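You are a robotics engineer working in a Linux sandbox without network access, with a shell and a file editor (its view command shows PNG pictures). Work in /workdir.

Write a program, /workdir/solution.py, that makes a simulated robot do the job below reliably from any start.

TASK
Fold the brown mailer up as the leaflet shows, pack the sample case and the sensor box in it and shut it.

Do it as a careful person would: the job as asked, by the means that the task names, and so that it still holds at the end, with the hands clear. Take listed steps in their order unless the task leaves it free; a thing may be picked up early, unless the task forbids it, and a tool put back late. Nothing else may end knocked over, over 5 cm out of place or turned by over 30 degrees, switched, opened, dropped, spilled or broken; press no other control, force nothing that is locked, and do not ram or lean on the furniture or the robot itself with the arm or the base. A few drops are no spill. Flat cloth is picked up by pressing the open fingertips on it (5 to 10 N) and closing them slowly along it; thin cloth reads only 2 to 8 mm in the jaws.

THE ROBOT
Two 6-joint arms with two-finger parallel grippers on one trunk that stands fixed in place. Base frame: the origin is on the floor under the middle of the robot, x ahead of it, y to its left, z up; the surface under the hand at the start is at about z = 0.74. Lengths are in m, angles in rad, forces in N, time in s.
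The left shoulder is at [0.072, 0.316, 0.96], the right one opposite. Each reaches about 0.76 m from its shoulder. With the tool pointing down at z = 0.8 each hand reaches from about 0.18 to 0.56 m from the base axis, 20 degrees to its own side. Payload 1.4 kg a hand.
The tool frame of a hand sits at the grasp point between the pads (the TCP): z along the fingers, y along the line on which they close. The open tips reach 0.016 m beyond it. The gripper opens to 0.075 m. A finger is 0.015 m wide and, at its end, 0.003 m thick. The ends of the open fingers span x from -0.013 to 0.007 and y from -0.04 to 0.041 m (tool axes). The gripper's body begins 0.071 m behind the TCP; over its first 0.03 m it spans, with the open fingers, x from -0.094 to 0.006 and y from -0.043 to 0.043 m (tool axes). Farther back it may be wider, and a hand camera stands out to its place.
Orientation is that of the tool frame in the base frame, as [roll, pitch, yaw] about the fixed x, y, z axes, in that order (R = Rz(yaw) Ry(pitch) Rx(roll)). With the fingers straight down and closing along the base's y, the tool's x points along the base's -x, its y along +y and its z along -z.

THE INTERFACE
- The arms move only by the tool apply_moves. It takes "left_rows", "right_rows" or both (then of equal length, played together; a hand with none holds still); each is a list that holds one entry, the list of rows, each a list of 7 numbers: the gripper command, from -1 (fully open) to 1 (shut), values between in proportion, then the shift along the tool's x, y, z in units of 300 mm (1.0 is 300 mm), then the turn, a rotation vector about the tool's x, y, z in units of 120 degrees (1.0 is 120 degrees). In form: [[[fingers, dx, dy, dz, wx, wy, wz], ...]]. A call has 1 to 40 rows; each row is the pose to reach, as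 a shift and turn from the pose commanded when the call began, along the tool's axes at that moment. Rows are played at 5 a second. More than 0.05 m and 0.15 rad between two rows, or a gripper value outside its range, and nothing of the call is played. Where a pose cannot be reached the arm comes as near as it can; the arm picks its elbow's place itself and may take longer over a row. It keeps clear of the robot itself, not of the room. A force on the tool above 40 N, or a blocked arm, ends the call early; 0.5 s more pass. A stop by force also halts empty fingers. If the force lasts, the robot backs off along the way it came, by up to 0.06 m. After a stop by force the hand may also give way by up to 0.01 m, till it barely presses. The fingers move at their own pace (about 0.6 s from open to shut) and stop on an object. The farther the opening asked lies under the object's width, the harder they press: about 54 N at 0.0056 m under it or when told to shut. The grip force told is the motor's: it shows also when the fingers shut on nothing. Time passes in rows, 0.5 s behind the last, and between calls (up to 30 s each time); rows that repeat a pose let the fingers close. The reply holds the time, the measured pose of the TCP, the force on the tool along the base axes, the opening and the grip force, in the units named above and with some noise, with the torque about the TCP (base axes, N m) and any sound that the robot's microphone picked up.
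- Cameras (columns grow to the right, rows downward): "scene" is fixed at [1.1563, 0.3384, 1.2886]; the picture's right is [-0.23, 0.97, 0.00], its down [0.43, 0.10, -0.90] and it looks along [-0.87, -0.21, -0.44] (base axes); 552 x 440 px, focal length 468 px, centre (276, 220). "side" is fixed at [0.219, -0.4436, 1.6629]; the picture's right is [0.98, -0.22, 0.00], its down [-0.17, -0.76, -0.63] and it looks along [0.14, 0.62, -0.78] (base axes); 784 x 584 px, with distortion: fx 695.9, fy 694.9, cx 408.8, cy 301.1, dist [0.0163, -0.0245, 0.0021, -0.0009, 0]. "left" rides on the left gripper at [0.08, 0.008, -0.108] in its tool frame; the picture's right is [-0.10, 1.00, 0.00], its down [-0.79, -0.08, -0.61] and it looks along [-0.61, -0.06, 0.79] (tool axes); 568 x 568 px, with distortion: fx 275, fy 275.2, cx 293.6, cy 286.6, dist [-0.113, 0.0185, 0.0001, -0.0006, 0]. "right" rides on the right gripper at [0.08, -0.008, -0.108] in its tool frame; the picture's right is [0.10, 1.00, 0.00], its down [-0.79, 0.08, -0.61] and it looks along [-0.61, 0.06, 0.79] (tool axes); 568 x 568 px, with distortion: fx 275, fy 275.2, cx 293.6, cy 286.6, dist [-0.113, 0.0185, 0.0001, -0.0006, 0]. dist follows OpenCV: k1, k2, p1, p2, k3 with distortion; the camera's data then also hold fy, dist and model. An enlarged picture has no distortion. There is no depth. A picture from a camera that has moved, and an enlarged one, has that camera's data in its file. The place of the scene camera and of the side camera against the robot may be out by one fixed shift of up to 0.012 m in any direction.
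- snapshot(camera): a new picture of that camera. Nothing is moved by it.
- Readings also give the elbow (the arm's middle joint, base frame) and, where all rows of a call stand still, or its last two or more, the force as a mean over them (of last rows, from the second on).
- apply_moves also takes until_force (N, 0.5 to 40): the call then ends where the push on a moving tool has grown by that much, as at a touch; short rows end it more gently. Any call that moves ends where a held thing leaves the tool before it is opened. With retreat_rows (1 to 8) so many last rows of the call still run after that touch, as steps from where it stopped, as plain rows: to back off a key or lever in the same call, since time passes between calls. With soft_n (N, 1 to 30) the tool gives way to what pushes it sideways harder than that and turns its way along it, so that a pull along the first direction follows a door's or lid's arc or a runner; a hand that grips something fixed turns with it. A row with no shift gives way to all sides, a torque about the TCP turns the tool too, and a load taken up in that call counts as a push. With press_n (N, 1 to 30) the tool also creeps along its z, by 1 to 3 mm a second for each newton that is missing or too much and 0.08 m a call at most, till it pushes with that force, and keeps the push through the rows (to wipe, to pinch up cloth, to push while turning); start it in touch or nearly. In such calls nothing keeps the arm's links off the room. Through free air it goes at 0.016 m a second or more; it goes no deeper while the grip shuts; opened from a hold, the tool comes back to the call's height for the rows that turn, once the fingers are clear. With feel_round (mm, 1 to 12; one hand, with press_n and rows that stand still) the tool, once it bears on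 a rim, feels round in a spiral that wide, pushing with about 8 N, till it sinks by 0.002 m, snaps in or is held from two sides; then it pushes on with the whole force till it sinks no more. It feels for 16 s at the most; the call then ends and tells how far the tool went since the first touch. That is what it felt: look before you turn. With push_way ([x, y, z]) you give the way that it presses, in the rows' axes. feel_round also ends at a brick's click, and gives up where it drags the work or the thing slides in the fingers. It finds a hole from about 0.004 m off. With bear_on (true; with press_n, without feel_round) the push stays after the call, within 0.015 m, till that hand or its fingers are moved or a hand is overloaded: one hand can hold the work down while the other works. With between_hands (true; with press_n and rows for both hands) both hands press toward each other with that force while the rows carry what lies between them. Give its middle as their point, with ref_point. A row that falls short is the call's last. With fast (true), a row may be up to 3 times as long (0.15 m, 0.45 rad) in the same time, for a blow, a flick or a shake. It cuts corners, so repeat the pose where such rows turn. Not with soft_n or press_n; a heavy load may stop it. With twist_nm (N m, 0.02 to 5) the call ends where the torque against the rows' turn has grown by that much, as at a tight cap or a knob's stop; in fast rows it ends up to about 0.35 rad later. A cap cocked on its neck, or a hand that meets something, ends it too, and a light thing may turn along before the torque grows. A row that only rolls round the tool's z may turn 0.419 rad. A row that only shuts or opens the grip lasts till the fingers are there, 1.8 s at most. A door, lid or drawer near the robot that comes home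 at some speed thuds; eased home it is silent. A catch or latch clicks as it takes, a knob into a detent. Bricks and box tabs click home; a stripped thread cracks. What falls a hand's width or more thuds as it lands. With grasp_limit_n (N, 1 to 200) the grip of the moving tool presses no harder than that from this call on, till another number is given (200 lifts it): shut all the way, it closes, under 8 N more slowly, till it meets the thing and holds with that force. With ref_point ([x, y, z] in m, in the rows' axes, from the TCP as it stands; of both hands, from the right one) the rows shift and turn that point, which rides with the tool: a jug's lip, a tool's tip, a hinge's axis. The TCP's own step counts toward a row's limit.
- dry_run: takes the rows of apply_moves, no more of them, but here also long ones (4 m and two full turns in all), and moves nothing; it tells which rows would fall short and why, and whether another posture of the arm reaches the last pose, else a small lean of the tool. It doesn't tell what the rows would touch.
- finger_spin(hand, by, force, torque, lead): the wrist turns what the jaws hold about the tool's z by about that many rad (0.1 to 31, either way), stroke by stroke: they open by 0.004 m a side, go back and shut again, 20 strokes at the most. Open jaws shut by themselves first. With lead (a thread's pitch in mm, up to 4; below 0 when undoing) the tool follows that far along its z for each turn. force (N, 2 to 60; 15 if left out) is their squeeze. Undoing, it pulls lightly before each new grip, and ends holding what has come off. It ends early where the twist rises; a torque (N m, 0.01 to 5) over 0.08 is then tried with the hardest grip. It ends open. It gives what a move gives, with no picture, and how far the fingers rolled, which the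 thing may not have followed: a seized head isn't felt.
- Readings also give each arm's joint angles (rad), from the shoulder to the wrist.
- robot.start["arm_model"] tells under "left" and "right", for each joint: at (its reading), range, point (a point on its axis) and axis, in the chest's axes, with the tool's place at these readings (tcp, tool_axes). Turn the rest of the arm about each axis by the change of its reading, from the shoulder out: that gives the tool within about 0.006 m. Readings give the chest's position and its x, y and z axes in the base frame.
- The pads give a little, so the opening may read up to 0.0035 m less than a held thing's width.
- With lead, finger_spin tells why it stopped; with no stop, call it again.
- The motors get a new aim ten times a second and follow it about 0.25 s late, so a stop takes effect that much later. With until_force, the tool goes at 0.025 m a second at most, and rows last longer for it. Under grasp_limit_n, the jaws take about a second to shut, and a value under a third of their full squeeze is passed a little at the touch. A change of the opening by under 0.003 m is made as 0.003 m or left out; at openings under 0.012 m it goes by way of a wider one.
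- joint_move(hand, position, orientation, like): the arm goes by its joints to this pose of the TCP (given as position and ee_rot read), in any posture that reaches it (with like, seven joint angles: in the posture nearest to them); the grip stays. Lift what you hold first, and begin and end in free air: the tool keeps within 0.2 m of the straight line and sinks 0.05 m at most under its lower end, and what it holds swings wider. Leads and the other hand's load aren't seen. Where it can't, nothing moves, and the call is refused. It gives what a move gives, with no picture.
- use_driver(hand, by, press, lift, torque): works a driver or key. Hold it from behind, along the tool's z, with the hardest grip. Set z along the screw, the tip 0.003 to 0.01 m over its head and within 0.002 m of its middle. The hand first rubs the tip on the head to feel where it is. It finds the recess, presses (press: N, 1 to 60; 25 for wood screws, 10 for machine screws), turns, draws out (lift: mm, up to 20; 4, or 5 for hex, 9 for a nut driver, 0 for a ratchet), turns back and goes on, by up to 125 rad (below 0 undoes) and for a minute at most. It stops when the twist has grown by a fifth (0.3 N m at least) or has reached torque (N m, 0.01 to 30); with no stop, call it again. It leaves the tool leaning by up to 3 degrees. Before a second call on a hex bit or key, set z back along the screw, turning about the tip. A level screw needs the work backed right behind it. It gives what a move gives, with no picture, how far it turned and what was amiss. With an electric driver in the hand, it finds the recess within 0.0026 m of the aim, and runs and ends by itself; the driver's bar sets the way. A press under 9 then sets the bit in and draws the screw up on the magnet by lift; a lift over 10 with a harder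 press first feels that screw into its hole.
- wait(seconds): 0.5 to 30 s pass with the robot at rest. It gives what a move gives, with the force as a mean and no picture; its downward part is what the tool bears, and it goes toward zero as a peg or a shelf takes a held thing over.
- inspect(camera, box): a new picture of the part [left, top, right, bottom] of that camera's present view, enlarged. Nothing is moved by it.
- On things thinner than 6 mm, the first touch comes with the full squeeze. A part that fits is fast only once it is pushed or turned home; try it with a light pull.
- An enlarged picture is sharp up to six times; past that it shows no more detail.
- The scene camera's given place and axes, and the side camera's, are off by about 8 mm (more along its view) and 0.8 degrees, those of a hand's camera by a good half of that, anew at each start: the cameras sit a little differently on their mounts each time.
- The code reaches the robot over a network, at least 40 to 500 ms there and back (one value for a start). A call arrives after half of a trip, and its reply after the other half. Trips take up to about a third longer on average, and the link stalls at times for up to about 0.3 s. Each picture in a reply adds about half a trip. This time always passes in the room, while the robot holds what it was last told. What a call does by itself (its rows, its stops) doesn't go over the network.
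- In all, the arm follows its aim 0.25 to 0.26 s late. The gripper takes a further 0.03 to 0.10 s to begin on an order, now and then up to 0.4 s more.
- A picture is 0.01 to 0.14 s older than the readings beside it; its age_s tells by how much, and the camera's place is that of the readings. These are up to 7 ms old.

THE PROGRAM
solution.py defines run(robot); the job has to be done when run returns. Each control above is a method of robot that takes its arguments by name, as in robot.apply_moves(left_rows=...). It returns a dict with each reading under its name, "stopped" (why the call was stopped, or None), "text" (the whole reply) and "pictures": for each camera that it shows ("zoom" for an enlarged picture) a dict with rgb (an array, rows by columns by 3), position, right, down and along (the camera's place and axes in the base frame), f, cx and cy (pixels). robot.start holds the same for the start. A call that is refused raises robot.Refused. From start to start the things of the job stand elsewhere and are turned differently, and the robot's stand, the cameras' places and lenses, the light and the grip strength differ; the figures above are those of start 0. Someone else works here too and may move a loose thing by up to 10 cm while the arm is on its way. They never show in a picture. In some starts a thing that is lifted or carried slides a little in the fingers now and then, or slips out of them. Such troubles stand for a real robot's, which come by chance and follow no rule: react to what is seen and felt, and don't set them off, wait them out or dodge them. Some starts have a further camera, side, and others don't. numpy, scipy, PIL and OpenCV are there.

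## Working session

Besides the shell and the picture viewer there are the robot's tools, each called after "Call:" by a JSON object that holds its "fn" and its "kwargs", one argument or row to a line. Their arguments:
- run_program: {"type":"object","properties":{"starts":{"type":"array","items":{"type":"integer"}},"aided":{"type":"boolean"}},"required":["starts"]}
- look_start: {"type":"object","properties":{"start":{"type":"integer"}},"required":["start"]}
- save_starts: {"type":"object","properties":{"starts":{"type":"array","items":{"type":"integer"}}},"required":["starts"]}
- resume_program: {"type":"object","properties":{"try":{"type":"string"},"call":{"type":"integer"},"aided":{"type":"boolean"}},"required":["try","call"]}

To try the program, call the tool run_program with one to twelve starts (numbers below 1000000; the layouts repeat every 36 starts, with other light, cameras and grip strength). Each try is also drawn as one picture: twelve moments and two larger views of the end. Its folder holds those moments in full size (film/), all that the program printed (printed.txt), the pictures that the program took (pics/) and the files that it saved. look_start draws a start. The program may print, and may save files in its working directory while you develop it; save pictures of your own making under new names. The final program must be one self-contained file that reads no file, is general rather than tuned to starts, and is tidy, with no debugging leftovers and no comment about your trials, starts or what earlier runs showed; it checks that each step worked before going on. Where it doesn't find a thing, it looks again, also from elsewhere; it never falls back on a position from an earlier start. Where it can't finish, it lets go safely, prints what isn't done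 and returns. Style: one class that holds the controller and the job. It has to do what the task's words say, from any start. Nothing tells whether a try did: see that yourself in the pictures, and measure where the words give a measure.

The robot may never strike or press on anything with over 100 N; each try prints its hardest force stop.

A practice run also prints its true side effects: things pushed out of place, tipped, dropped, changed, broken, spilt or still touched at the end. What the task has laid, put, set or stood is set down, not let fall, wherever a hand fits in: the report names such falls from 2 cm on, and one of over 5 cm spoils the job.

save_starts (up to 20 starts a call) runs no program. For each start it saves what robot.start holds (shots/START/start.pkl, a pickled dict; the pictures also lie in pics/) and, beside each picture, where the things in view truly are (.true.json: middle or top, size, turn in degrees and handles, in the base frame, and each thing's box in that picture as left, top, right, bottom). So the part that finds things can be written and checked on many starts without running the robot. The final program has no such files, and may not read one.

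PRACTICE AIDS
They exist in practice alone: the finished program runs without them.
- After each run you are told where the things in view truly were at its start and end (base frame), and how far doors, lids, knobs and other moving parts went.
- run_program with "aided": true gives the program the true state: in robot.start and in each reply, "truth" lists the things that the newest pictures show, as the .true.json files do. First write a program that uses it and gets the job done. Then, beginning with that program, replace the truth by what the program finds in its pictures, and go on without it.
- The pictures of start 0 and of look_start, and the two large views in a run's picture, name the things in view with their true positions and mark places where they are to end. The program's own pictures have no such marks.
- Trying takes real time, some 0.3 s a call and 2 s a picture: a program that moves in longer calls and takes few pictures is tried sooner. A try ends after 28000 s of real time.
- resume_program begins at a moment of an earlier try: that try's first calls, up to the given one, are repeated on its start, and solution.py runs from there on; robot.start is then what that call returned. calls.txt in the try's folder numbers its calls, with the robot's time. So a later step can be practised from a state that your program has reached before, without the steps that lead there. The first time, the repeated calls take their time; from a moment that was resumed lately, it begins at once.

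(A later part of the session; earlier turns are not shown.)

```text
truly, at the end (base frame, m): brown mailer middle [0.404, -0.001, 0.741], turned -89.0 degrees; sample case middle [0.389, -0.007, 0.752], turned 93.0 degrees; brown mailer inside top [0.408, -0.001, 0.743], turned -89.0 degrees; sensor box middle [0.442, -0.007, 0.753], turned -88.0 degrees; brown mailer right wall top middle [0.407, -0.106, 0.806], turned to 93.0 degrees (shut 90.0, open 0.0); brown mailer left wall top middle [0.401, 0.104, 0.806], turned to 93.0 degrees (shut 90.0, open 0.0); brown mailer right outer wall middle [0.407, -0.109, 0.774], turned to 89.6 degrees (shut 90.0, open 0.0); brown mailer left outer wall middle [0.401, 0.108, 0.774], turned to 89.6 degrees (shut 90.0, open 0.0); brown mailer right front ear middle [0.37, -0.107, 0.773], turned to 89.6 degrees (shut 90.0, open 0.0); brown mailer left front ear middle [0.364, 0.103, 0.773], turned to 89.6 degrees (shut 90.0, open 0.0); brown mailer right lid wing middle [0.406, -0.098, 0.78], turned to 89.1 degrees (shut 90.0, open 0.0); brown mailer left lid wing middle [0.401, 0.097, 0.78], turned to 89.1 degrees (shut 90.0, open 0.0); brown mailer right inner wall middle [0.407, -0.102, 0.774], turned to 86.3 degrees (shut 90.0, open 0.0); brown mailer left inner wall middle [0.401, 0.101, 0.774], turned to 86.4 degrees (shut 90.0, open 0.0); brown mailer left back ear middle [0.437, 0.105, 0.772], turned to 89.6 degrees (shut 90.0, open 0.0); brown mailer right back ear middle [0.443, -0.105, 0.772], turned to 89.6 degrees (shut 90.0, open 0.0)
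truly, parts that move: brown mailer lid turns from 90 (shut) to 0 (open) degrees: 0 at the start, -1 to 90.9 on the way, 90.9 at the end; brown mailer back wall turns from 90 (shut) to 0 (open) degrees: -0 at the start, -0 to 92 on the way, 91.2 at the end; brown mailer left lid wing turns from 90 (shut) to 0 (open) degrees: 0 at the start, -1.6 to 94.3 on the way, 89.1 at the end; brown mailer tuck flap turns from 90 (shut) to 0 (open) degrees: -0 at the start, -0 to 129.6 on the way, 88.8 at the end; brown mailer left back ear turns from 90 (shut) to 0 (open) degrees: 0 at the start, 0 to 128.4 on the way, 89.6 at the end; brown mailer right lid wing turns from 90 (shut) to 0 (open) degrees: 0 at the start, -0.1 to 92.9 on the way, 89.1 at the end; brown mailer right back ear turns from 90 (shut) to 0 (open) degrees: 0 at the start, 0 to 129.5 on the way, 89.6 at the end; brown mailer left outer wall turns from 90 (shut) to 0 (open) degrees: 0 at the start, 0 to 110.1 on the way, 89.6 at the end
Trying again to pack the things: the sample case slipped out.
The mailer is folded, packed and shut.

start 290: the program ran to its end; ended at 921 s after 404 calls; force stops 0; side effects: none; picture: runs/176_start290/film.png
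truly, at the start (base frame, m): brown mailer middle [0.328, 0.041, 0.741], turned -80.0 degrees; sample case middle [0.576, 0.309, 0.749], turned 44.0 degrees; brown mailer inside top [0.332, 0.042, 0.743], turned -80.0 degrees; sensor box middle [0.513, -0.152, 0.75], turned -106.0 degrees; brown mailer left inner wall middle [0.29, 0.25, 0.741], turned to 0.0 degrees (shut 90.0, open 0.0); brown mailer right inner wall middle [0.366, -0.168, 0.741], turned to 0.0 degrees (shut 90.0, open 0.0); brown mailer left wall top middle [0.296, 0.215, 0.741], turned to 0.0 degrees (shut 90.0, open 0.0); brown mailer right wall top middle [0.36, -0.133, 0.741], turned to 0.0 degrees (shut 90.0, open 0.0); brown mailer left outer wall middle [0.302, 0.18, 0.741], turned to 0.0 degrees (shut 90.0, open 0.0); brown mailer left back ear middle [0.4, 0.191, 0.741], turned to 0.0 degrees (shut 90.0, open 0.0); brown mailer right outer wall middle [0.353, -0.098, 0.741], turned to 0.0 degrees (shut 90.0, open 0.0); brown mailer right front ear middle [0.256, -0.109, 0.741], turned to -0.0 degrees (shut 90.0, open 0.0)
truly, at the end (base frame, m): brown mailer middle [0.404, -0.004, 0.741], turned -88.0 degrees; sample case middle [0.388, -0.009, 0.752], turned -86.0 degrees; brown mailer inside top [0.408, -0.004, 0.743], turned -88.0 degrees; sensor box middle [0.443, -0.016, 0.753], turned -86.0 degrees; brown mailer right wall top middle [0.407, -0.109, 0.806], turned to 93.2 degrees (shut 90.0, open 0.0); brown mailer left wall top middle [0.401, 0.101, 0.806], turned to 93.2 degrees (shut 90.0, open 0.0); brown mailer right outer wall middle [0.408, -0.112, 0.774], turned to 89.6 degrees (shut 90.0, open 0.0); brown mailer right front ear middle [0.371, -0.11, 0.773], turned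 to 89.6 degrees (shut 90.0, open 0.0); brown mailer right lid wing middle [0.407, -0.101, 0.78], turned to 89.1 degrees (shut 90.0, open 0.0); brown mailer left outer wall middle [0.401, 0.105, 0.774], turned to 89.6 degrees (shut 90.0, open 0.0); brown mailer right inner wall middle [0.407, -0.105, 0.774], turned to 86.2 degrees (shut 90.0, open 0.0); brown mailer left front ear middle [0.364, 0.1, 0.773], turned to 89.6 degrees (shut 90.0, open 0.0); brown mailer left lid wing middle [0.401, 0.094, 0.78], turned to 89.1 degrees (shut 90.0, open 0.0); brown mailer left inner wall middle [0.401, 0.098, 0.774], turned to 86.2 degrees (shut 90.0, open 0.0); brown mailer right back ear middle [0.443, -0.108, 0.772], turned to 89.6 degrees (shut 90.0, open 0.0); brown mailer left back ear middle [0.437, 0.102, 0.772], turned to 89.6 degrees (shut 90.0, open 0.0)
truly, parts that move: brown mailer left inner wall turns from 90 (shut) to 0 (open) degrees: 0 at the start, 0 to 104.7 on the way, 86.2 at the end; brown mailer right inner wall turns from 90 (shut) to 0 (open) degrees: 0 at the start, 0 to 109.7 on the way, 86.2 at the end; brown mailer left wall top turns from 90 (shut) to 0 (open) degrees: 0 at the start, 0 to 99.6 on the way, 93.2 at the end; brown mailer right wall top turns from 90 (shut) to 0 (open) degrees: 0 at the start, 0 to 99 on the way, 93.2 at the end; brown mailer left outer wall turns from 90 (shut) to 0 (open) degrees: 0 at the start, 0 to 109 on the way, 89.6 at the end; brown mailer left back ear turns from 90 (shut) to 0 (open) degrees: 0 at the start, 0 to 128.2 on the way, 89.6 at the end; brown mailer right outer wall turns from 90 (shut) to 0 (open) degrees: 0 at the start, 0 to 110.5 on the way, 89.6 at the end; brown mailer right front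 ear turns from 90 (shut) to 0 (open) degrees: -0 at the start, -0 to 131.1 on the way, 89.6 at the end
The mailer is folded, packed and shut.

start 291: the program ran to its end; ended at 990 s after 402 calls; force stops 0; side effects: none; picture: runs/176_start291/film.png
truly, at the start (base frame, m): brown mailer middle [0.397, 0.145, 0.741], turned 21.0 degrees; sample case middle [0.482, 0.516, 0.749], turned 35.0 degrees; brown mailer inside top [0.396, 0.148, 0.743], turned 21.0 degrees; sensor box middle [0.437, -0.248, 0.75], turned -94.0 degrees; brown mailer tuck flap middle [0.292, 0.415, 0.741], turned to -0.0 degrees (shut 90.0, open 0.0); brown mailer lid middle [0.326, 0.328, 0.741], turned to 0.0 degrees (shut 90.0, open 0.0); brown mailer left lid wing middle [0.212, 0.285, 0.741], turned to 0.0 degrees (shut 90.0, open 0.0); brown mailer right lid wing middle [0.438, 0.373, 0.741], turned to 0.0 degrees (shut 90.0, open 0.0); brown mailer back wall middle [0.361, 0.237, 0.741], turned to -0.0 degrees (shut 90.0, open 0.0); brown mailer left back ear middle [0.236, 0.187, 0.741], turned to 0.0 degrees (shut 90.0, open 0.0); brown mailer left front ear middle [0.307, 0.004, 0.741], turned to -0.0 degrees (shut 90.0, open 0.0); brown mailer right back ear middle [0.487, 0.285, 0.741], turned to 0.0 degrees (shut 90.0, open 0.0)
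truly, at the end (base frame, m): brown mailer middle [0.402, -0.006, 0.741], turned -89.0 degrees; sample case middle [0.385, -0.025, 0.752], turned -87.0 degrees; brown mailer inside top [0.406, -0.006, 0.743], turned -89.0 degrees; sensor box middle [0.438, -0.021, 0.753], turned -88.0 degrees; brown mailer right wall top middle [0.404, -0.112, 0.806], turned to 93.2 degrees (shut 90.0, open 0.0); brown mailer left wall top middle [0.399, 0.099, 0.806], turned to 93.0 degrees (shut 90.0, open 0.0); brown mailer right outer wall middle [0.404, -0.115, 0.774], turned to 89.6 degrees (shut 90.0, open 0.0); brown mailer right front ear middle [0.367, -0.112, 0.773], turned to 89.6 degrees (shut 90.0, open 0.0); brown mailer right lid wing middle [0.404, -0.104, 0.78], turned to 89.1 degrees (shut 90.0, open 0.0); brown mailer right inner wall middle [0.404, -0.108, 0.774], turned to 86.1 degrees (shut 90.0, open 0.0); brown mailer left outer wall middle [0.399, 0.102, 0.774], turned to 89.6 degrees (shut 90.0, open 0.0); brown mailer right back ear middle [0.44, -0.111, 0.772], turned to 89.6 degrees (shut 90.0, open 0.0); brown mailer left front ear middle [0.362, 0.098, 0.773], turned to 89.6 degrees (shut 90.0, open 0.0); brown mailer left lid wing middle [0.399, 0.091, 0.78], turned to 89.1 degrees (shut 90.0, open 0.0); brown mailer left inner wall middle [0.399, 0.095, 0.774], turned to 86.4 degrees (shut 90.0, open 0.0); brown mailer left back ear middle [0.435, 0.1, 0.772], turned to 89.6 degrees (shut 90.0, open 0.0)
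truly, parts that move: brown mailer tuck flap turns from 90 (shut) to 0 (open) degrees: -0 at the start, -0.4 to 127.5 on the way, 88.7 at the end; brown mailer lid turns from 90 (shut) to 0 (open) degrees: 0 at the start, -0.7 to 90.9 on the way, 90.9 at the end; brown mailer left lid wing turns from 90 (shut) to 0 (open) degrees: 0 at the start, -0.7 to 94.3 on the way, 89.1 at the end; brown mailer right lid wing turns from 90 (shut) to 0 (open) degrees: 0 at the start, 0 to 93.7 on the way, 89.1 at the end; brown mailer back wall turns from 90 (shut) to 0 (open) degrees: -0 at the start, -0.1 to 92 on the way, 91.1 at the end; brown mailer left back ear turns from 90 (shut) to 0 (open) degrees: 0 at the start, 0 to 129.2 on the way, 89.6 at the end; brown mailer left front ear turns from 90 (shut) to 0 (open) degrees: -0 at the start, -0 to 130.9 on the way, 89.6 at the end; brown mailer right back ear turns from 90 (shut) to 0 (open) degrees: 0 at the start, 0 to 127.9 on the way, 89.6 at the end
The mailer is folded, packed and shut.

start 292: the program ran to its end; ended at 846 s after 382 calls; force stops 0; side effects: none; picture: runs/176_start292/film.png
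truly, at the start (base frame, m): brown mailer middle [0.467, 0.093, 0.741], turned -165.0 degrees; sample case middle [0.374, 0.407, 0.749], turned -57.0 degrees; brown mailer inside top [0.468, 0.09, 0.743], turned -165.0 degrees; sensor box middle [0.461, -0.361, 0.75], turned 82.0 degrees; brown mailer right front ear middle [0.311, 0.153, 0.741], turned to -0.0 degrees (shut 90.0, open 0.0); brown mailer right outer wall middle [0.331, 0.057, 0.741], turned to -0.0 degrees (shut 90.0, open 0.0); brown mailer right wall top middle [0.296, 0.048, 0.741], turned to -0.0 degrees (shut 90.0, open 0.0); brown mailer right inner wall middle [0.262, 0.038, 0.741], turned to -0.0 degrees (shut 90.0, open 0.0); brown mailer front wall middle [0.441, 0.189, 0.741], turned to 0.0 degrees (shut 90.0, open 0.0); brown mailer right back ear middle [0.362, -0.036, 0.741], turned to 0.0 degrees (shut 90.0, open 0.0); brown mailer back wall middle [0.492, -0.002, 0.741], turned to -0.0 degrees (shut 90.0, open 0.0); brown mailer left front ear middle [0.572, 0.223, 0.741], turned to -0.0 degrees (shut 90.0, open 0.0); brown mailer left outer wall middle [0.603, 0.13, 0.741], turned to 0.0 degrees (shut 90.0, open 0.0); brown mailer right lid wing middle [0.401, -0.129, 0.741], turned to 0.0 degrees (shut 90.0, open 0.0); brown mailer left wall top middle [0.638, 0.139, 0.741], turned to 0.0 degrees (shut 90.0, open 0.0); brown mailer lid middle [0.518, -0.096, 0.741], turned to 0.0 degrees (shut 90.0, open 0.0)
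truly, at the end (base frame, m): brown mailer middle [0.401, -0.005, 0.741], turned -89.0 degrees; sample case middle [0.381, -0.006, 0.752], turned 93.0 degrees; sensor box middle [0.437, -0.011, 0.753], turned -87.0 degrees; brown mailer right wall top middle [0.403, -0.11, 0.806], turned to 93.1 degrees (shut 90.0, open 0.0); brown mailer left wall top middle [0.398, 0.1, 0.806], turned to 93.1 degrees (shut 90.0, open 0.0); brown mailer right outer wall middle [0.404, -0.113, 0.774], turned to 89.6 degrees (shut 90.0, open 0.0); brown mailer right front ear middle [0.366, -0.111, 0.773], turned to 89.6 degrees (shut 90.0, open 0.0); brown mailer right lid wing middle [0.403, -0.102, 0.78], turned to 89.1 degrees (shut 90.0, open 0.0); brown mailer right inner wall middle [0.403, -0.106, 0.774], turned to 86.3 degrees (shut 90.0, open 0.0); brown mailer left outer wall middle [0.398, 0.104, 0.774], turned to 89.6 degrees (shut 90.0, open 0.0); brown mailer left front ear middle [0.361, 0.1, 0.773], turned to 89.6 degrees (shut 90.0, open 0.0); brown mailer left lid wing middle [0.398, 0.093, 0.78], turned to 89.1 degrees (shut 90.0, open 0.0); brown mailer left inner wall middle [0.398, 0.097, 0.774], turned to 86.3 degrees (shut 90.0, open 0.0); brown mailer left back ear middle [0.434, 0.101, 0.772], turned to 89.6 degrees (shut 90.0, open 0.0); brown mailer lid middle [0.401, -0.005, 0.804], turned to 90.9 degrees (shut 90.0, open 0.0); brown mailer front wall middle [0.334, -0.006, 0.774], turned to 89.2 degrees (shut 90.0, open 0.0)
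truly, parts that move: brown mailer right front ear turns from 90 (shut) to 0 (open) degrees: -0 at the start, -0 to 130.5 on the way, 89.6 at the end; brown mailer right outer wall turns from 90 (shut) to 0 (open) degrees: -0 at the start, -0 to 109.7 on the way, 89.6 at the end; brown mailer right wall top turns from 90 (shut) to 0 (open) degrees: -0 at the start, -0.1 to 98.8 on the way, 93.1 at the end; brown mailer right inner wall turns from 90 (shut) to 0 (open) degrees: -0 at the start, -0.1 to 108.5 on the way, 86.3 at the end; brown mailer front wall turns from 90 (shut) to 0 (open) degrees: 0 at the start, -0.3 to 92 on the way, 89.2 at the end; brown mailer right back ear turns from 90 (shut) to 0 (open) degrees: 0 at the start, 0 to 128.3 on the way, 89.6 at the end; brown mailer back wall turns from 90 (shut) to 0 (open) degrees: -0 at the start, -0.3 to 91.9 on the way, 91.2 at the end; brown mailer left front ear turns from 90 (shut) to 0 (open) degrees: -0 at the start, -0 to 132.6 on the way, 89.6 at the end
The mailer is folded, packed and shut.

start 293: the program ran to its end; ended at 921 s after 398 calls; force stops 0; side effects: none; picture: runs/176_start293/film.png
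truly, at the start (base frame, m): brown mailer middle [0.41, 0.002, 0.741], turned -56.0 degrees; sample case middle [0.559, 0.329, 0.749], turned 37.0 degrees; brown mailer inside top [0.413, 0.004, 0.743], turned -56.0 degrees; sensor box middle [0.484, -0.3, 0.75], turned 126.0 degrees; brown mailer front wall middle [0.328, -0.054, 0.741], turned to 0.0 degrees (shut 90.0, open 0.0); brown mailer right front ear middle [0.405, -0.165, 0.741], turned to -0.0 degrees (shut 90.0, open 0.0); brown mailer right outer wall middle [0.49, -0.115, 0.741], turned to 0.0 degrees (shut 90.0, open 0.0); brown mailer left front ear middle [0.253, 0.058, 0.741], turned to -0.0 degrees (shut 90.0, open 0.0); brown mailer right wall top middle [0.51, -0.144, 0.741], turned to 0.0 degrees (shut 90.0, open 0.0); brown mailer right inner wall middle [0.53, -0.174, 0.741], turned to 0.0 degrees (shut 90.0, open 0.0); brown mailer left outer wall middle [0.331, 0.118, 0.741], turned to 0.0 degrees (shut 90.0, open 0.0); brown mailer back wall middle [0.492, 0.058, 0.741], turned to -0.0 degrees (shut 90.0, open 0.0); brown mailer left wall top middle [0.31, 0.148, 0.741], turned to 0.0 degrees (shut 90.0, open 0.0); brown mailer right back ear middle [0.567, -0.055, 0.741], turned to 0.0 degrees (shut 90.0, open 0.0); brown mailer left inner wall middle [0.291, 0.177, 0.741], turned to 0.0 degrees (shut 90.0, open 0.0); brown mailer left back ear middle [0.415, 0.168, 0.741], turned to 0.0 degrees (shut 90.0, open 0.0)
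truly, at the end (base frame, m): brown mailer middle [0.399, -0.005, 0.741], turned -88.0 degrees; sample case middle [0.383, -0.01, 0.752], turned -85.0 degrees; brown mailer inside top [0.403, -0.005, 0.743], turned -88.0 degrees; sensor box middle [0.437, -0.007, 0.753], turned -86.0 degrees; brown mailer right wall top middle [0.403, -0.11, 0.806], turned to 93.4 degrees (shut 90.0, open 0.0); brown mailer left wall top middle [0.394, 0.1, 0.806], turned to 93.0 degrees (shut 90.0, open 0.0); brown mailer right outer wall middle [0.403, -0.113, 0.774], turned to 89.6 degrees (shut 90.0, open 0.0); brown mailer right front ear middle [0.366, -0.111, 0.773], turned to 89.6 degrees (shut 90.0, open 0.0); brown mailer right lid wing middle [0.402, -0.102, 0.78], turned to 89.1 degrees (shut 90.0, open 0.0); brown mailer right inner wall middle [0.403, -0.106, 0.774], turned to 86.0 degrees (shut 90.0, open 0.0); brown mailer left outer wall middle [0.394, 0.104, 0.774], turned to 89.6 degrees (shut 90.0, open 0.0); brown mailer left lid wing middle [0.394, 0.093, 0.78], turned to 89.1 degrees (shut 90.0, open 0.0); brown mailer left front ear middle [0.357, 0.099, 0.773], turned to 89.6 degrees (shut 90.0, open 0.0); brown mailer left inner wall middle [0.394, 0.096, 0.774], turned to 86.3 degrees (shut 90.0, open 0.0); brown mailer right back ear middle [0.439, -0.108, 0.772], turned to 89.6 degrees (shut 90.0, open 0.0); brown mailer left back ear middle [0.43, 0.102, 0.772], turned to 89.6 degrees (shut 90.0, open 0.0)
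truly, parts that move: brown mailer front wall turns from 90 (shut) to 0 (open) degrees: 0 at the start, 0 to 92 on the way, 89.2 at the end; brown mailer right front ear turns from 90 (shut) to 0 (open) degrees: -0 at the start, -0 to 131.5 on the way, 89.6 at the end; brown mailer right outer wall turns from 90 (shut) to 0 (open) degrees: 0 at the start, 0 to 109.7 on the way, 89.6 at the end; brown mailer left front ear turns from 90 (shut) to 0 (open) degrees: -0 at the start, -0 to 134 on the way, 89.6 at the end; brown mailer right wall top turns from 90 (shut) to 0 (open) degrees: 0 at the start, 0 to 98.2 on the way, 93.4 at the end; brown mailer right inner wall turns from 90 (shut) to 0 (open) degrees: 0 at the start, 0 to 110.6 on the way, 86 at the end; brown mailer left outer wall turns from 90 (shut) to 0 (open) degrees: 0 at the start, 0 to 111.1 on the way, 89.6 at the end; brown mailer back wall turns from 90 (shut) to 0 (open) degrees: -0 at the start, -0 to 91.3 on the way, 91.2 at the end
The mailer is folded, packed and shut.

start 294: the program ran to its end; ended at 893 s after 413 calls; force stops 0; side effects: none; picture: runs/176_start294/film.png
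truly, at the start (base frame, m): brown mailer middle [0.406, 0.152, 0.741], turned -128.0 degrees; sample case middle [0.584, 0.426, 0.749], turned -78.0 degrees; brown mailer inside top [0.409, 0.149, 0.743], turned -128.0 degrees; sensor box middle [0.314, -0.233, 0.75], turned 64.0 degrees; brown mailer right inner wall middle [0.275, -0.015, 0.741], turned to 0.0 degrees (shut 90.0, open 0.0); brown mailer right wall top middle [0.297, 0.013, 0.741], turned to 0.0 degrees (shut 90.0, open 0.0); brown mailer right outer wall middle [0.319, 0.041, 0.741], turned to 0.0 degrees (shut 90.0, open 0.0); brown mailer right front ear middle [0.246, 0.106, 0.741], turned to -0.0 degrees (shut 90.0, open 0.0); brown mailer right back ear middle [0.4, -0.015, 0.741], turned to 0.0 degrees (shut 90.0, open 0.0); brown mailer right lid wing middle [0.487, -0.066, 0.741], turned to 0.0 degrees (shut 90.0, open 0.0); brown mailer front wall middle [0.328, 0.213, 0.741], turned to 0.0 degrees (shut 90.0, open 0.0); brown mailer back wall middle [0.484, 0.091, 0.741], turned to -0.0 degrees (shut 90.0, open 0.0); brown mailer lid middle [0.561, 0.03, 0.741], turned to -0.0 degrees (shut 90.0, open 0.0); brown mailer left front ear middle [0.413, 0.318, 0.741], turned to -0.0 degrees (shut 90.0, open 0.0); brown mailer left outer wall middle [0.493, 0.263, 0.741], turned to 0.0 degrees (shut 90.0, open 0.0); brown mailer left back ear middle [0.566, 0.197, 0.741], turned to 0.0 degrees (shut 90.0, open 0.0)
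truly, at the end (base frame, m): brown mailer middle [0.402, -0.006, 0.741], turned -88.0 degrees; sample case middle [0.387, -0.003, 0.752], turned 94.0 degrees; brown mailer inside top [0.406, -0.006, 0.743], turned -88.0 degrees; sensor box middle [0.441, -0.003, 0.753], turned 94.0 degrees; brown mailer right wall top middle [0.406, -0.111, 0.806], turned to 93.1 degrees (shut 90.0, open 0.0); brown mailer left wall top middle [0.398, 0.099, 0.806], turned to 93.0 degrees (shut 90.0, open 0.0); brown mailer right outer wall middle [0.407, -0.115, 0.774], turned to 89.6 degrees (shut 90.0, open 0.0); brown mailer right front ear middle [0.37, -0.113, 0.773], turned to 89.6 degrees (shut 90.0, open 0.0); brown mailer right lid wing middle [0.406, -0.104, 0.78], turned to 89.1 degrees (shut 90.0, open 0.0); brown mailer right inner wall middle [0.406, -0.108, 0.774], turned to 86.3 degrees (shut 90.0, open 0.0); brown mailer left outer wall middle [0.398, 0.102, 0.774], turned to 89.6 degrees (shut 90.0, open 0.0); brown mailer right back ear middle [0.442, -0.11, 0.772], turned to 89.6 degrees (shut 90.0, open 0.0); brown mailer left front ear middle [0.361, 0.097, 0.773], turned to 89.6 degrees (shut 90.0, open 0.0); brown mailer left lid wing middle [0.398, 0.091, 0.78], turned to 89.1 degrees (shut 90.0, open 0.0); brown mailer left inner wall middle [0.398, 0.095, 0.774], turned to 86.3 degrees (shut 90.0, open 0.0); brown mailer left back ear middle [0.434, 0.1, 0.772], turned to 89.6 degrees (shut 90.0, open 0.0)
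truly, parts that move: brown mailer right inner wall turns from 90 (shut) to 0 (open) degrees: 0 at the start, 0 to 111.6 on the way, 86.3 at the end; brown mailer right wall top turns from 90 (shut) to 0 (open) degrees: 0 at the start, 0 to 99 on the way, 93.1 at the end; brown mailer right outer wall turns from 90 (shut) to 0 (open) degrees: 0 at the start, 0 to 109.9 on the way, 89.6 at the end; brown mailer right front ear turns from 90 (shut) to 0 (open) degrees: -0 at the start, -0 to 132.2 on the way, 89.6 at the end; brown mailer right back ear turns from 90 (shut) to 0 (open) degrees: 0 at the start, 0 to 132.9 on the way, 89.6 at the end; brown mailer right lid wing turns from 90 (shut) to 0 (open) degrees: 0 at the start, -0.6 to 94.6 on the way, 89.1 at the end; brown mailer front wall turns from 90 (shut) to 0 (open) degrees: 0 at the start, -0.2 to 92 on the way, 89.2 at the end; brown mailer back wall turns from 90 (shut) to 0 (open) degrees: -0 at the start, -0.1 to 92 on the way, 91.2 at the end
The mailer is folded, packed and shut.

start 295: the program ran to its end; ended at 1002 s after 410 calls; force stops 0; side effects: none; picture: runs/176_start295/film.png
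truly, at the start (base frame, m): brown mailer middle [0.412, 0.124, 0.741], turned -63.0 degrees; sample case middle [0.442, 0.403, 0.749], turned -66.0 degrees; brown mailer inside top [0.416, 0.126, 0.743], turned -63.0 degrees; sensor box middle [0.548, -0.183, 0.75], turned -56.0 degrees; brown mailer left inner wall middle [0.317, 0.314, 0.741], turned to 0.0 degrees (shut 90.0, open 0.0); brown mailer left wall top middle [0.333, 0.283, 0.741], turned to 0.0 degrees (shut 90.0, open 0.0); brown mailer left outer wall middle [0.349, 0.251, 0.741], turned to 0.0 degrees (shut 90.0, open 0.0); brown mailer left front ear middle [0.265, 0.201, 0.741], turned to -0.0 degrees (shut 90.0, open 0.0); brown mailer left back ear middle [0.439, 0.289, 0.741], turned to 0.0 degrees (shut 90.0, open 0.0); brown mailer right front ear middle [0.385, -0.04, 0.741], turned to -0.0 degrees (shut 90.0, open 0.0)
truly, at the end (base frame, m): brown mailer middle [0.399, -0.004, 0.741], turned -86.0 degrees; sample case middle [0.384, -0.008, 0.752], turned 94.0 degrees; brown mailer inside top [0.402, -0.004, 0.743], turned -86.0 degrees; brown mailer right wall top middle [0.406, -0.109, 0.806], turned to 93.1 degrees (shut 90.0, open 0.0); brown mailer left wall top middle [0.391, 0.101, 0.806], turned to 92.9 degrees (shut 90.0, open 0.0); brown mailer right front ear middle [0.37, -0.112, 0.773], turned to 89.6 degrees (shut 90.0, open 0.0); brown mailer right outer wall middle [0.407, -0.112, 0.774], turned to 89.6 degrees (shut 90.0, open 0.0); brown mailer right lid wing middle [0.406, -0.101, 0.78], turned to 89.1 degrees (shut 90.0, open 0.0); brown mailer right inner wall middle [0.406, -0.105, 0.774], turned to 86.3 degrees (shut 90.0, open 0.0); brown mailer left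 outer wall middle [0.39, 0.104, 0.774], turned to 89.6 degrees (shut 90.0, open 0.0); brown mailer left lid wing middle [0.391, 0.093, 0.78], turned to 89.1 degrees (shut 90.0, open 0.0); brown mailer left inner wall middle [0.391, 0.097, 0.774], turned to 86.4 degrees (shut 90.0, open 0.0); brown mailer left front ear middle [0.354, 0.098, 0.773], turned to 89.6 degrees (shut 90.0, open 0.0); brown mailer left back ear middle [0.426, 0.103, 0.772], turned to 89.6 degrees (shut 90.0, open 0.0); brown mailer right back ear middle [0.442, -0.106, 0.772], turned to 89.6 degrees (shut 90.0, open 0.0); brown mailer lid middle [0.399, -0.004, 0.804], turned to 90.9 degrees (shut 90.0, open 0.0)
truly, parts that move: brown mailer left inner wall turns from 90 (shut) to 0 (open) degrees: 0 at the start, 0 to 110 on the way, 86.4 at the end; brown mailer left wall top turns from 90 (shut) to 0 (open) degrees: 0 at the start, 0 to 99.2 on the way, 92.9 at the end; brown mailer left outer wall turns from 90 (shut) to 0 (open) degrees: 0 at the start, 0 to 110.6 on the way, 89.6 at the end; brown mailer left front ear turns from 90 (shut) to 0 (open) degrees: -0 at the start, -0 to 132.6 on the way, 89.6 at the end; brown mailer left back ear turns from 90 (shut) to 0 (open) degrees: 0 at the start, 0 to 130.1 on the way, 89.6 at the end; brown mailer right front ear turns from 90 (shut) to 0 (open) degrees: -0 at the start, -0 to 127.1 on the way, 89.6 at the end; brown mailer right inner wall turns from 90 (shut) to 0 (open) degrees: 0 at the start, 0 to 110.6 on the way, 86.3 at the end; brown mailer right wall top turns from 90 (shut) to 0 (open) degrees: 0 at the start, 0 to 98.8 on the way, 93.1 at the end
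The mailer is folded, packed and shut.

start 296: the program ran to its end; ended at 1033 s after 452 calls; force stops 0; side effects: none; picture: runs/176_start296/film.png
truly, at the start (base frame, m): brown mailer middle [0.535, 0.203, 0.741], turned 97.0 degrees; sample case middle [0.545, 0.495, 0.749], turned -177.0 degrees; brown mailer inside top [0.531, 0.202, 0.743], turned 97.0 degrees; sensor box middle [0.704, -0.14, 0.75], turned 39.0 degrees; brown mailer right lid wing middle [0.324, 0.299, 0.741], turned to 0.0 degrees (shut 90.0, open 0.0); brown mailer right back ear middle [0.421, 0.325, 0.741], turned to 0.0 degrees (shut 90.0, open 0.0); brown mailer right inner wall middle [0.509, 0.413, 0.741], turned to 0.0 degrees (shut 90.0, open 0.0); brown mailer right wall top middle [0.513, 0.378, 0.741], turned to 0.0 degrees (shut 90.0, open 0.0); brown mailer tuck flap middle [0.247, 0.168, 0.741], turned to -0.0 degrees (shut 90.0, open 0.0)
truly, at the end (base frame, m): brown mailer middle [0.398, -0.004, 0.741], turned -88.0 degrees; sample case middle [0.384, -0.026, 0.752], turned 92.0 degrees; brown mailer inside top [0.402, -0.004, 0.743], turned -88.0 degrees; sensor box middle [0.437, -0.015, 0.753], turned 91.0 degrees; brown mailer right wall top middle [0.402, -0.109, 0.806], turned to 93.1 degrees (shut 90.0, open 0.0); brown mailer left wall top middle [0.395, 0.101, 0.806], turned to 93.0 degrees (shut 90.0, open 0.0); brown mailer right outer wall middle [0.402, -0.113, 0.774], turned to 89.6 degrees (shut 90.0, open 0.0); brown mailer right front ear middle [0.365, -0.111, 0.773], turned to 89.6 degrees (shut 90.0, open 0.0); brown mailer right lid wing middle [0.401, -0.102, 0.78], turned to 89.1 degrees (shut 90.0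, open 0.0); brown mailer right inner wall middle [0.402, -0.106, 0.774], turned to 86.3 degrees (shut 90.0, open 0.0); brown mailer left outer wall middle [0.395, 0.104, 0.774], turned to 89.6 degrees (shut 90.0, open 0.0); brown mailer left front ear middle [0.358, 0.1, 0.773], turned to 89.6 degrees (shut 90.0, open 0.0); brown mailer left lid wing middle [0.395, 0.093, 0.78], turned to 89.1 degrees (shut 90.0, open 0.0); brown mailer right back ear middle [0.438, -0.108, 0.772], turned to 89.6 degrees (shut 90.0, open 0.0); brown mailer left inner wall middle [0.395, 0.097, 0.774], turned to 86.4 degrees (shut 90.0, open 0.0); brown mailer left back ear middle [0.431, 0.102, 0.772], turned to 89.6 degrees (shut 90.0, open 0.0)
truly, parts that move: brown mailer right lid wing turns from 90 (shut) to 0 (open) degrees: 0 at the start, -0.1 to 92.5 on the way, 89.1 at the end; brown mailer right back ear turns from 90 (shut) to 0 (open) degrees: 0 at the start, 0 to 127.6 on the way, 89.6 at the end; brown mailer right inner wall turns from 90 (shut) to 0 (open) degrees: 0 at the start, 0 to 108.9 on the way, 86.3 at the end; brown mailer right wall top turns from 90 (shut) to 0 (open) degrees: 0 at the start, 0 to 99.3 on the way, 93.1 at the end; brown mailer tuck flap turns from 90 (shut) to 0 (open) degrees: -0 at the start, -0.1 to 127 on the way, 88.7 at the end; brown mailer left inner wall turns from 90 (shut) to 0 (open) degrees: 0 at the start, 0 to 109.9 on the way, 86.4 at the end; brown mailer left lid wing turns from 90 (shut) to 0 (open) degrees: 0 at the start, 0 to 95.1 on the way, 89.1 at the end; brown mailer left back ear turns from 90 (shut) to 0 (open) degrees: 0 at the start, 0 to 127.5 on the way, 89.6 at the end
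The mailer is folded, packed and shut.

start 297: the program ran to its end; ended at 877 s after 394 calls; force stops 0; side effects: none; picture: runs/176_start297/film.png
truly, at the start (base frame, m): brown mailer middle [0.429, 0.132, 0.741], turned -94.0 degrees; sample case middle [0.541, 0.487, 0.749], turned -173.0 degrees; brown mailer inside top [0.433, 0.132, 0.743], turned -94.0 degrees; sensor box middle [0.63, -0.148, 0.75], turned -137.0 degrees; brown mailer left inner wall middle [0.444, 0.344, 0.741], turned to 0.0 degrees (shut 90.0, open 0.0); brown mailer left front ear middle [0.341, 0.274, 0.741], turned to -0.0 degrees (shut 90.0, open 0.0); brown mailer right inner wall middle [0.414, -0.079, 0.741], turned to 0.0 degrees (shut 90.0, open 0.0); brown mailer left wall top middle [0.442, 0.309, 0.741], turned to 0.0 degrees (shut 90.0, open 0.0); brown mailer right wall top middle [0.417, -0.044, 0.741], turned to 0.0 degrees (shut 90.0, open 0.0); brown mailer left outer wall middle [0.439, 0.273, 0.741], turned to 0.0 degrees (shut 90.0, open 0.0); brown mailer right front ear middle [0.322, 0.005, 0.741], turned to -0.0 degrees (shut 90.0, open 0.0)
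truly, at the end (base frame, m): brown mailer middle [0.401, -0.005, 0.741], turned -86.0 degrees; sample case middle [0.385, -0.007, 0.752], turned 94.0 degrees; brown mailer inside top [0.405, -0.005, 0.743], turned -86.0 degrees; sensor box middle [0.44, -0.007, 0.753], turned -87.0 degrees; brown mailer right wall top middle [0.408, -0.11, 0.806], turned to 93.1 degrees (shut 90.0, open 0.0); brown mailer left wall top middle [0.395, 0.1, 0.806], turned to 92.9 degrees (shut 90.0, open 0.0); brown mailer right front ear middle [0.371, -0.112, 0.773], turned to 89.6 degrees (shut 90.0, open 0.0); brown mailer right outer wall middle [0.408, -0.113, 0.774], turned to 89.6 degrees (shut 90.0, open 0.0); brown mailer right lid wing middle [0.407, -0.102, 0.78], turned to 89.1 degrees (shut 90.0, open 0.0); brown mailer right inner wall middle [0.407, -0.106, 0.774], turned to 86.3 degrees (shut 90.0, open 0.0); brown mailer left outer wall middle [0.395, 0.103, 0.774], turned to 89.6 degrees (shut 90.0, open 0.0); brown mailer right back ear middle [0.443, -0.108, 0.772], turned to 89.6 degrees (shut 90.0, open 0.0); brown mailer left lid wing middle [0.395, 0.092, 0.78], turned to 89.1 degrees (shut 90.0, open 0.0); brown mailer left front ear middle [0.358, 0.098, 0.773], turned to 89.6 degrees (shut 90.0, open 0.0); brown mailer left inner wall middle [0.395, 0.096, 0.774], turned to 86.4 degrees (shut 90.0, open 0.0); brown mailer left back ear middle [0.431, 0.102, 0.772], turned to 89.6 degrees (shut 90.0, open 0.0)
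truly, parts that move: brown mailer left inner wall turns from 90 (shut) to 0 (open) degrees: 0 at the start, 0 to 109.1 on the way, 86.4 at the end; brown mailer left front ear turns from 90 (shut) to 0 (open) degrees: -0 at the start, -0 to 131.4 on the way, 89.6 at the end; brown mailer right inner wall turns from 90 (shut) to 0 (open) degrees: 0 at the start, 0 to 109.9 on the way, 86.3 at the end; brown mailer left wall top turns from 90 (shut) to 0 (open) degrees: 0 at the start, 0 to 99 on the way, 92.9 at the end; brown mailer right wall top turns from 90 (shut) to 0 (open) degrees: 0 at the start, 0 to 98.9 on the way, 93.1 at the end; brown mailer left outer wall turns from 90 (shut) to 0 (open) degrees: 0 at the start, 0 to 110.6 on the way, 89.6 at the end; brown mailer right front ear turns from 90 (shut) to 0 (open) degrees: -0 at the start, -0 to 130.9 on the way, 89.6 at the end; brown mailer right outer wall turns from 90 (shut) to 0 (open) degrees: 0 at the start, 0 to 110.1 on the way, 89.6 at the end
The mailer is folded, packed and shut.

start 316: the program ran to its end; ended at 966 s after 438 calls; force stops 0; side effects: none; picture: runs/176_start316/film.png
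truly, at the start (base frame, m): brown mailer middle [0.292, 0.105, 0.741], turned -83.0 degrees; sample case middle [0.237, 0.484, 0.749], turned -169.0 degrees; brown mailer inside top [0.296, 0.106, 0.743], turned -83.0 degrees; sensor box middle [0.485, -0.089, 0.75], turned 179.0 degrees; brown mailer left wall top middle [0.269, 0.281, 0.741], turned to 0.0 degrees (shut 90.0, open 0.0); brown mailer left outer wall middle [0.274, 0.245, 0.741], turned to 0.0 degrees (shut 90.0, open 0.0); brown mailer left inner wall middle [0.265, 0.316, 0.741], turned to 0.0 degrees (shut 90.0, open 0.0); brown mailer left back ear middle [0.372, 0.252, 0.741], turned to 0.0 degrees (shut 90.0, open 0.0); brown mailer left front ear middle [0.178, 0.227, 0.741], turned to -0.0 degrees (shut 90.0, open 0.0); brown mailer left lid wing middle [0.473, 0.251, 0.741], turned to 0.0 degrees (shut 90.0, open 0.0); brown mailer back wall middle [0.39, 0.118, 0.741], turned to -0.0 degrees (shut 90.0, open 0.0); brown mailer front wall middle [0.194, 0.093, 0.741], turned to 0.0 degrees (shut 90.0, open 0.0); brown mailer right inner wall middle [0.319, -0.105, 0.741], turned to 0.0 degrees (shut 90.0, open 0.0); brown mailer lid middle [0.487, 0.13, 0.741], turned to -0.0 degrees (shut 90.0, open 0.0); brown mailer right wall top middle [0.314, -0.07, 0.741], turned to 0.0 degrees (shut 90.0, open 0.0); brown mailer right outer wall middle [0.31, -0.034, 0.741], turned to 0.0 degrees (shut 90.0, open 0.0)
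truly, at the end (base frame, m): brown mailer middle [0.404, -0.006, 0.741], turned -87.0 degrees; sample case middle [0.388, -0.013, 0.752], turned 94.0 degrees; sensor box middle [0.441, -0.008, 0.753], turned -87.0 degrees; brown mailer right wall top middle [0.409, -0.111, 0.806], turned to 93.0 degrees (shut 90.0, open 0.0); brown mailer left wall top middle [0.399, 0.099, 0.806], turned to 93.0 degrees (shut 90.0, open 0.0); brown mailer right outer wall middle [0.409, -0.115, 0.774], turned to 89.6 degrees (shut 90.0, open 0.0); brown mailer right front ear middle [0.372, -0.113, 0.773], turned to 89.6 degrees (shut 90.0, open 0.0); brown mailer right lid wing middle [0.408, -0.103, 0.78], turned to 89.1 degrees (shut 90.0, open 0.0); brown mailer right inner wall middle [0.408, -0.107, 0.774], turned to 86.4 degrees (shut 90.0, open 0.0); brown mailer left outer wall middle [0.399, 0.102, 0.774], turned to 89.6 degrees (shut 90.0, open 0.0); brown mailer right back ear middle [0.444, -0.109, 0.772], turned to 89.6 degrees (shut 90.0, open 0.0); brown mailer left front ear middle [0.362, 0.097, 0.773], turned to 89.6 degrees (shut 90.0, open 0.0); brown mailer left lid wing middle [0.399, 0.091, 0.78], turned to 89.1 degrees (shut 90.0, open 0.0); brown mailer left inner wall middle [0.399, 0.095, 0.774], turned to 86.4 degrees (shut 90.0, open 0.0); brown mailer left back ear middle [0.435, 0.101, 0.772], turned to 89.6 degrees (shut 90.0, open 0.0); brown mailer lid middle [0.404, -0.006, 0.804], turned to 90.9 degrees (shut 90.0, open 0.0)
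truly, parts that move: brown mailer left wall top turns from 90 (shut) to 0 (open) degrees: 0 at the start, 0 to 99.1 on the way, 93 at the end; brown mailer left outer wall turns from 90 (shut) to 0 (open) degrees: 0 at the start, -0.1 to 111.3 on the way, 89.6 at the end; brown mailer left inner wall turns from 90 (shut) to 0 (open) degrees: 0 at the start, 0 to 107.8 on the way, 86.4 at the end; brown mailer left back ear turns from 90 (shut) to 0 (open) degrees: 0 at the start, 0 to 130.6 on the way, 89.6 at the end; brown mailer left front ear turns from 90 (shut) to 0 (open) degrees: -0 at the start, -0 to 132.3 on the way, 89.6 at the end; brown mailer left lid wing turns from 90 (shut) to 0 (open) degrees: 0 at the start, 0 to 93.1 on the way, 89.1 at the end; brown mailer back wall turns from 90 (shut) to 0 (open) degrees: -0 at the start, -0.4 to 92 on the way, 91.1 at the end; brown mailer front wall turns from 90 (shut) to 0 (open) degrees: 0 at the start, 0 to 92 on the way, 89.2 at the end
Trying again to clear the things out of the way: the sensor box slipped out.
The mailer is folded, packed and shut.
```

```bash
cd /workdir; cp solution.py tmp/final_176.py; cp -r src tmp/src_176; python3 tmp/ends.py 176; cat tmp/ends.py; ls runs/176_start287/film runs/176_start295/film; for d in runs/176_start*; do cmp $d/solution.py solution.py; done
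```

```text
import sys,glob,cv2,numpy as np
ims=[]
for d in sorted(glob.glob(f'runs/{sys.argv[1]}_start*')):
    f=sorted(glob.glob(d+'/pics/*_right.png')+glob.glob(d+'/pics/*_right.jpg'),key=lambda p:int(p.split('/')[-1].split('_')[0]))[-1]
    im=cv2.imread(f); im=cv2.resize(im[40:400,120:568],(280,225),interpolation=cv2.INTER_AREA)
    cv2.putText(im,d.split('start')[1],(4,18),0,0.6,(0,0,255),2); ims.append(im)
while len(ims)%4: ims.append(0*ims[0])
cv2.imwrite('tmp/a.png',np.vstack([np.hstack(ims[i:i+4]) for i in range(0,len(ims),4)]))
runs/176_start287/film:
00_0s.png
01_49s.png
02_82s.png
03_133s.png
04_173s.png
05_242s.png
06_304s.png
07_421s.png
08_523s.png
09_725s.png
10_853s.png
11_958s.png

runs/176_start295/film:
00_0s.png
01_46s.png
02_77s.png
03_121s.png
04_189s.png
05_244s.png
06_343s.png
07_424s.png
08_588s.png
09_810s.png
10_899s.png
11_1002s.png
```

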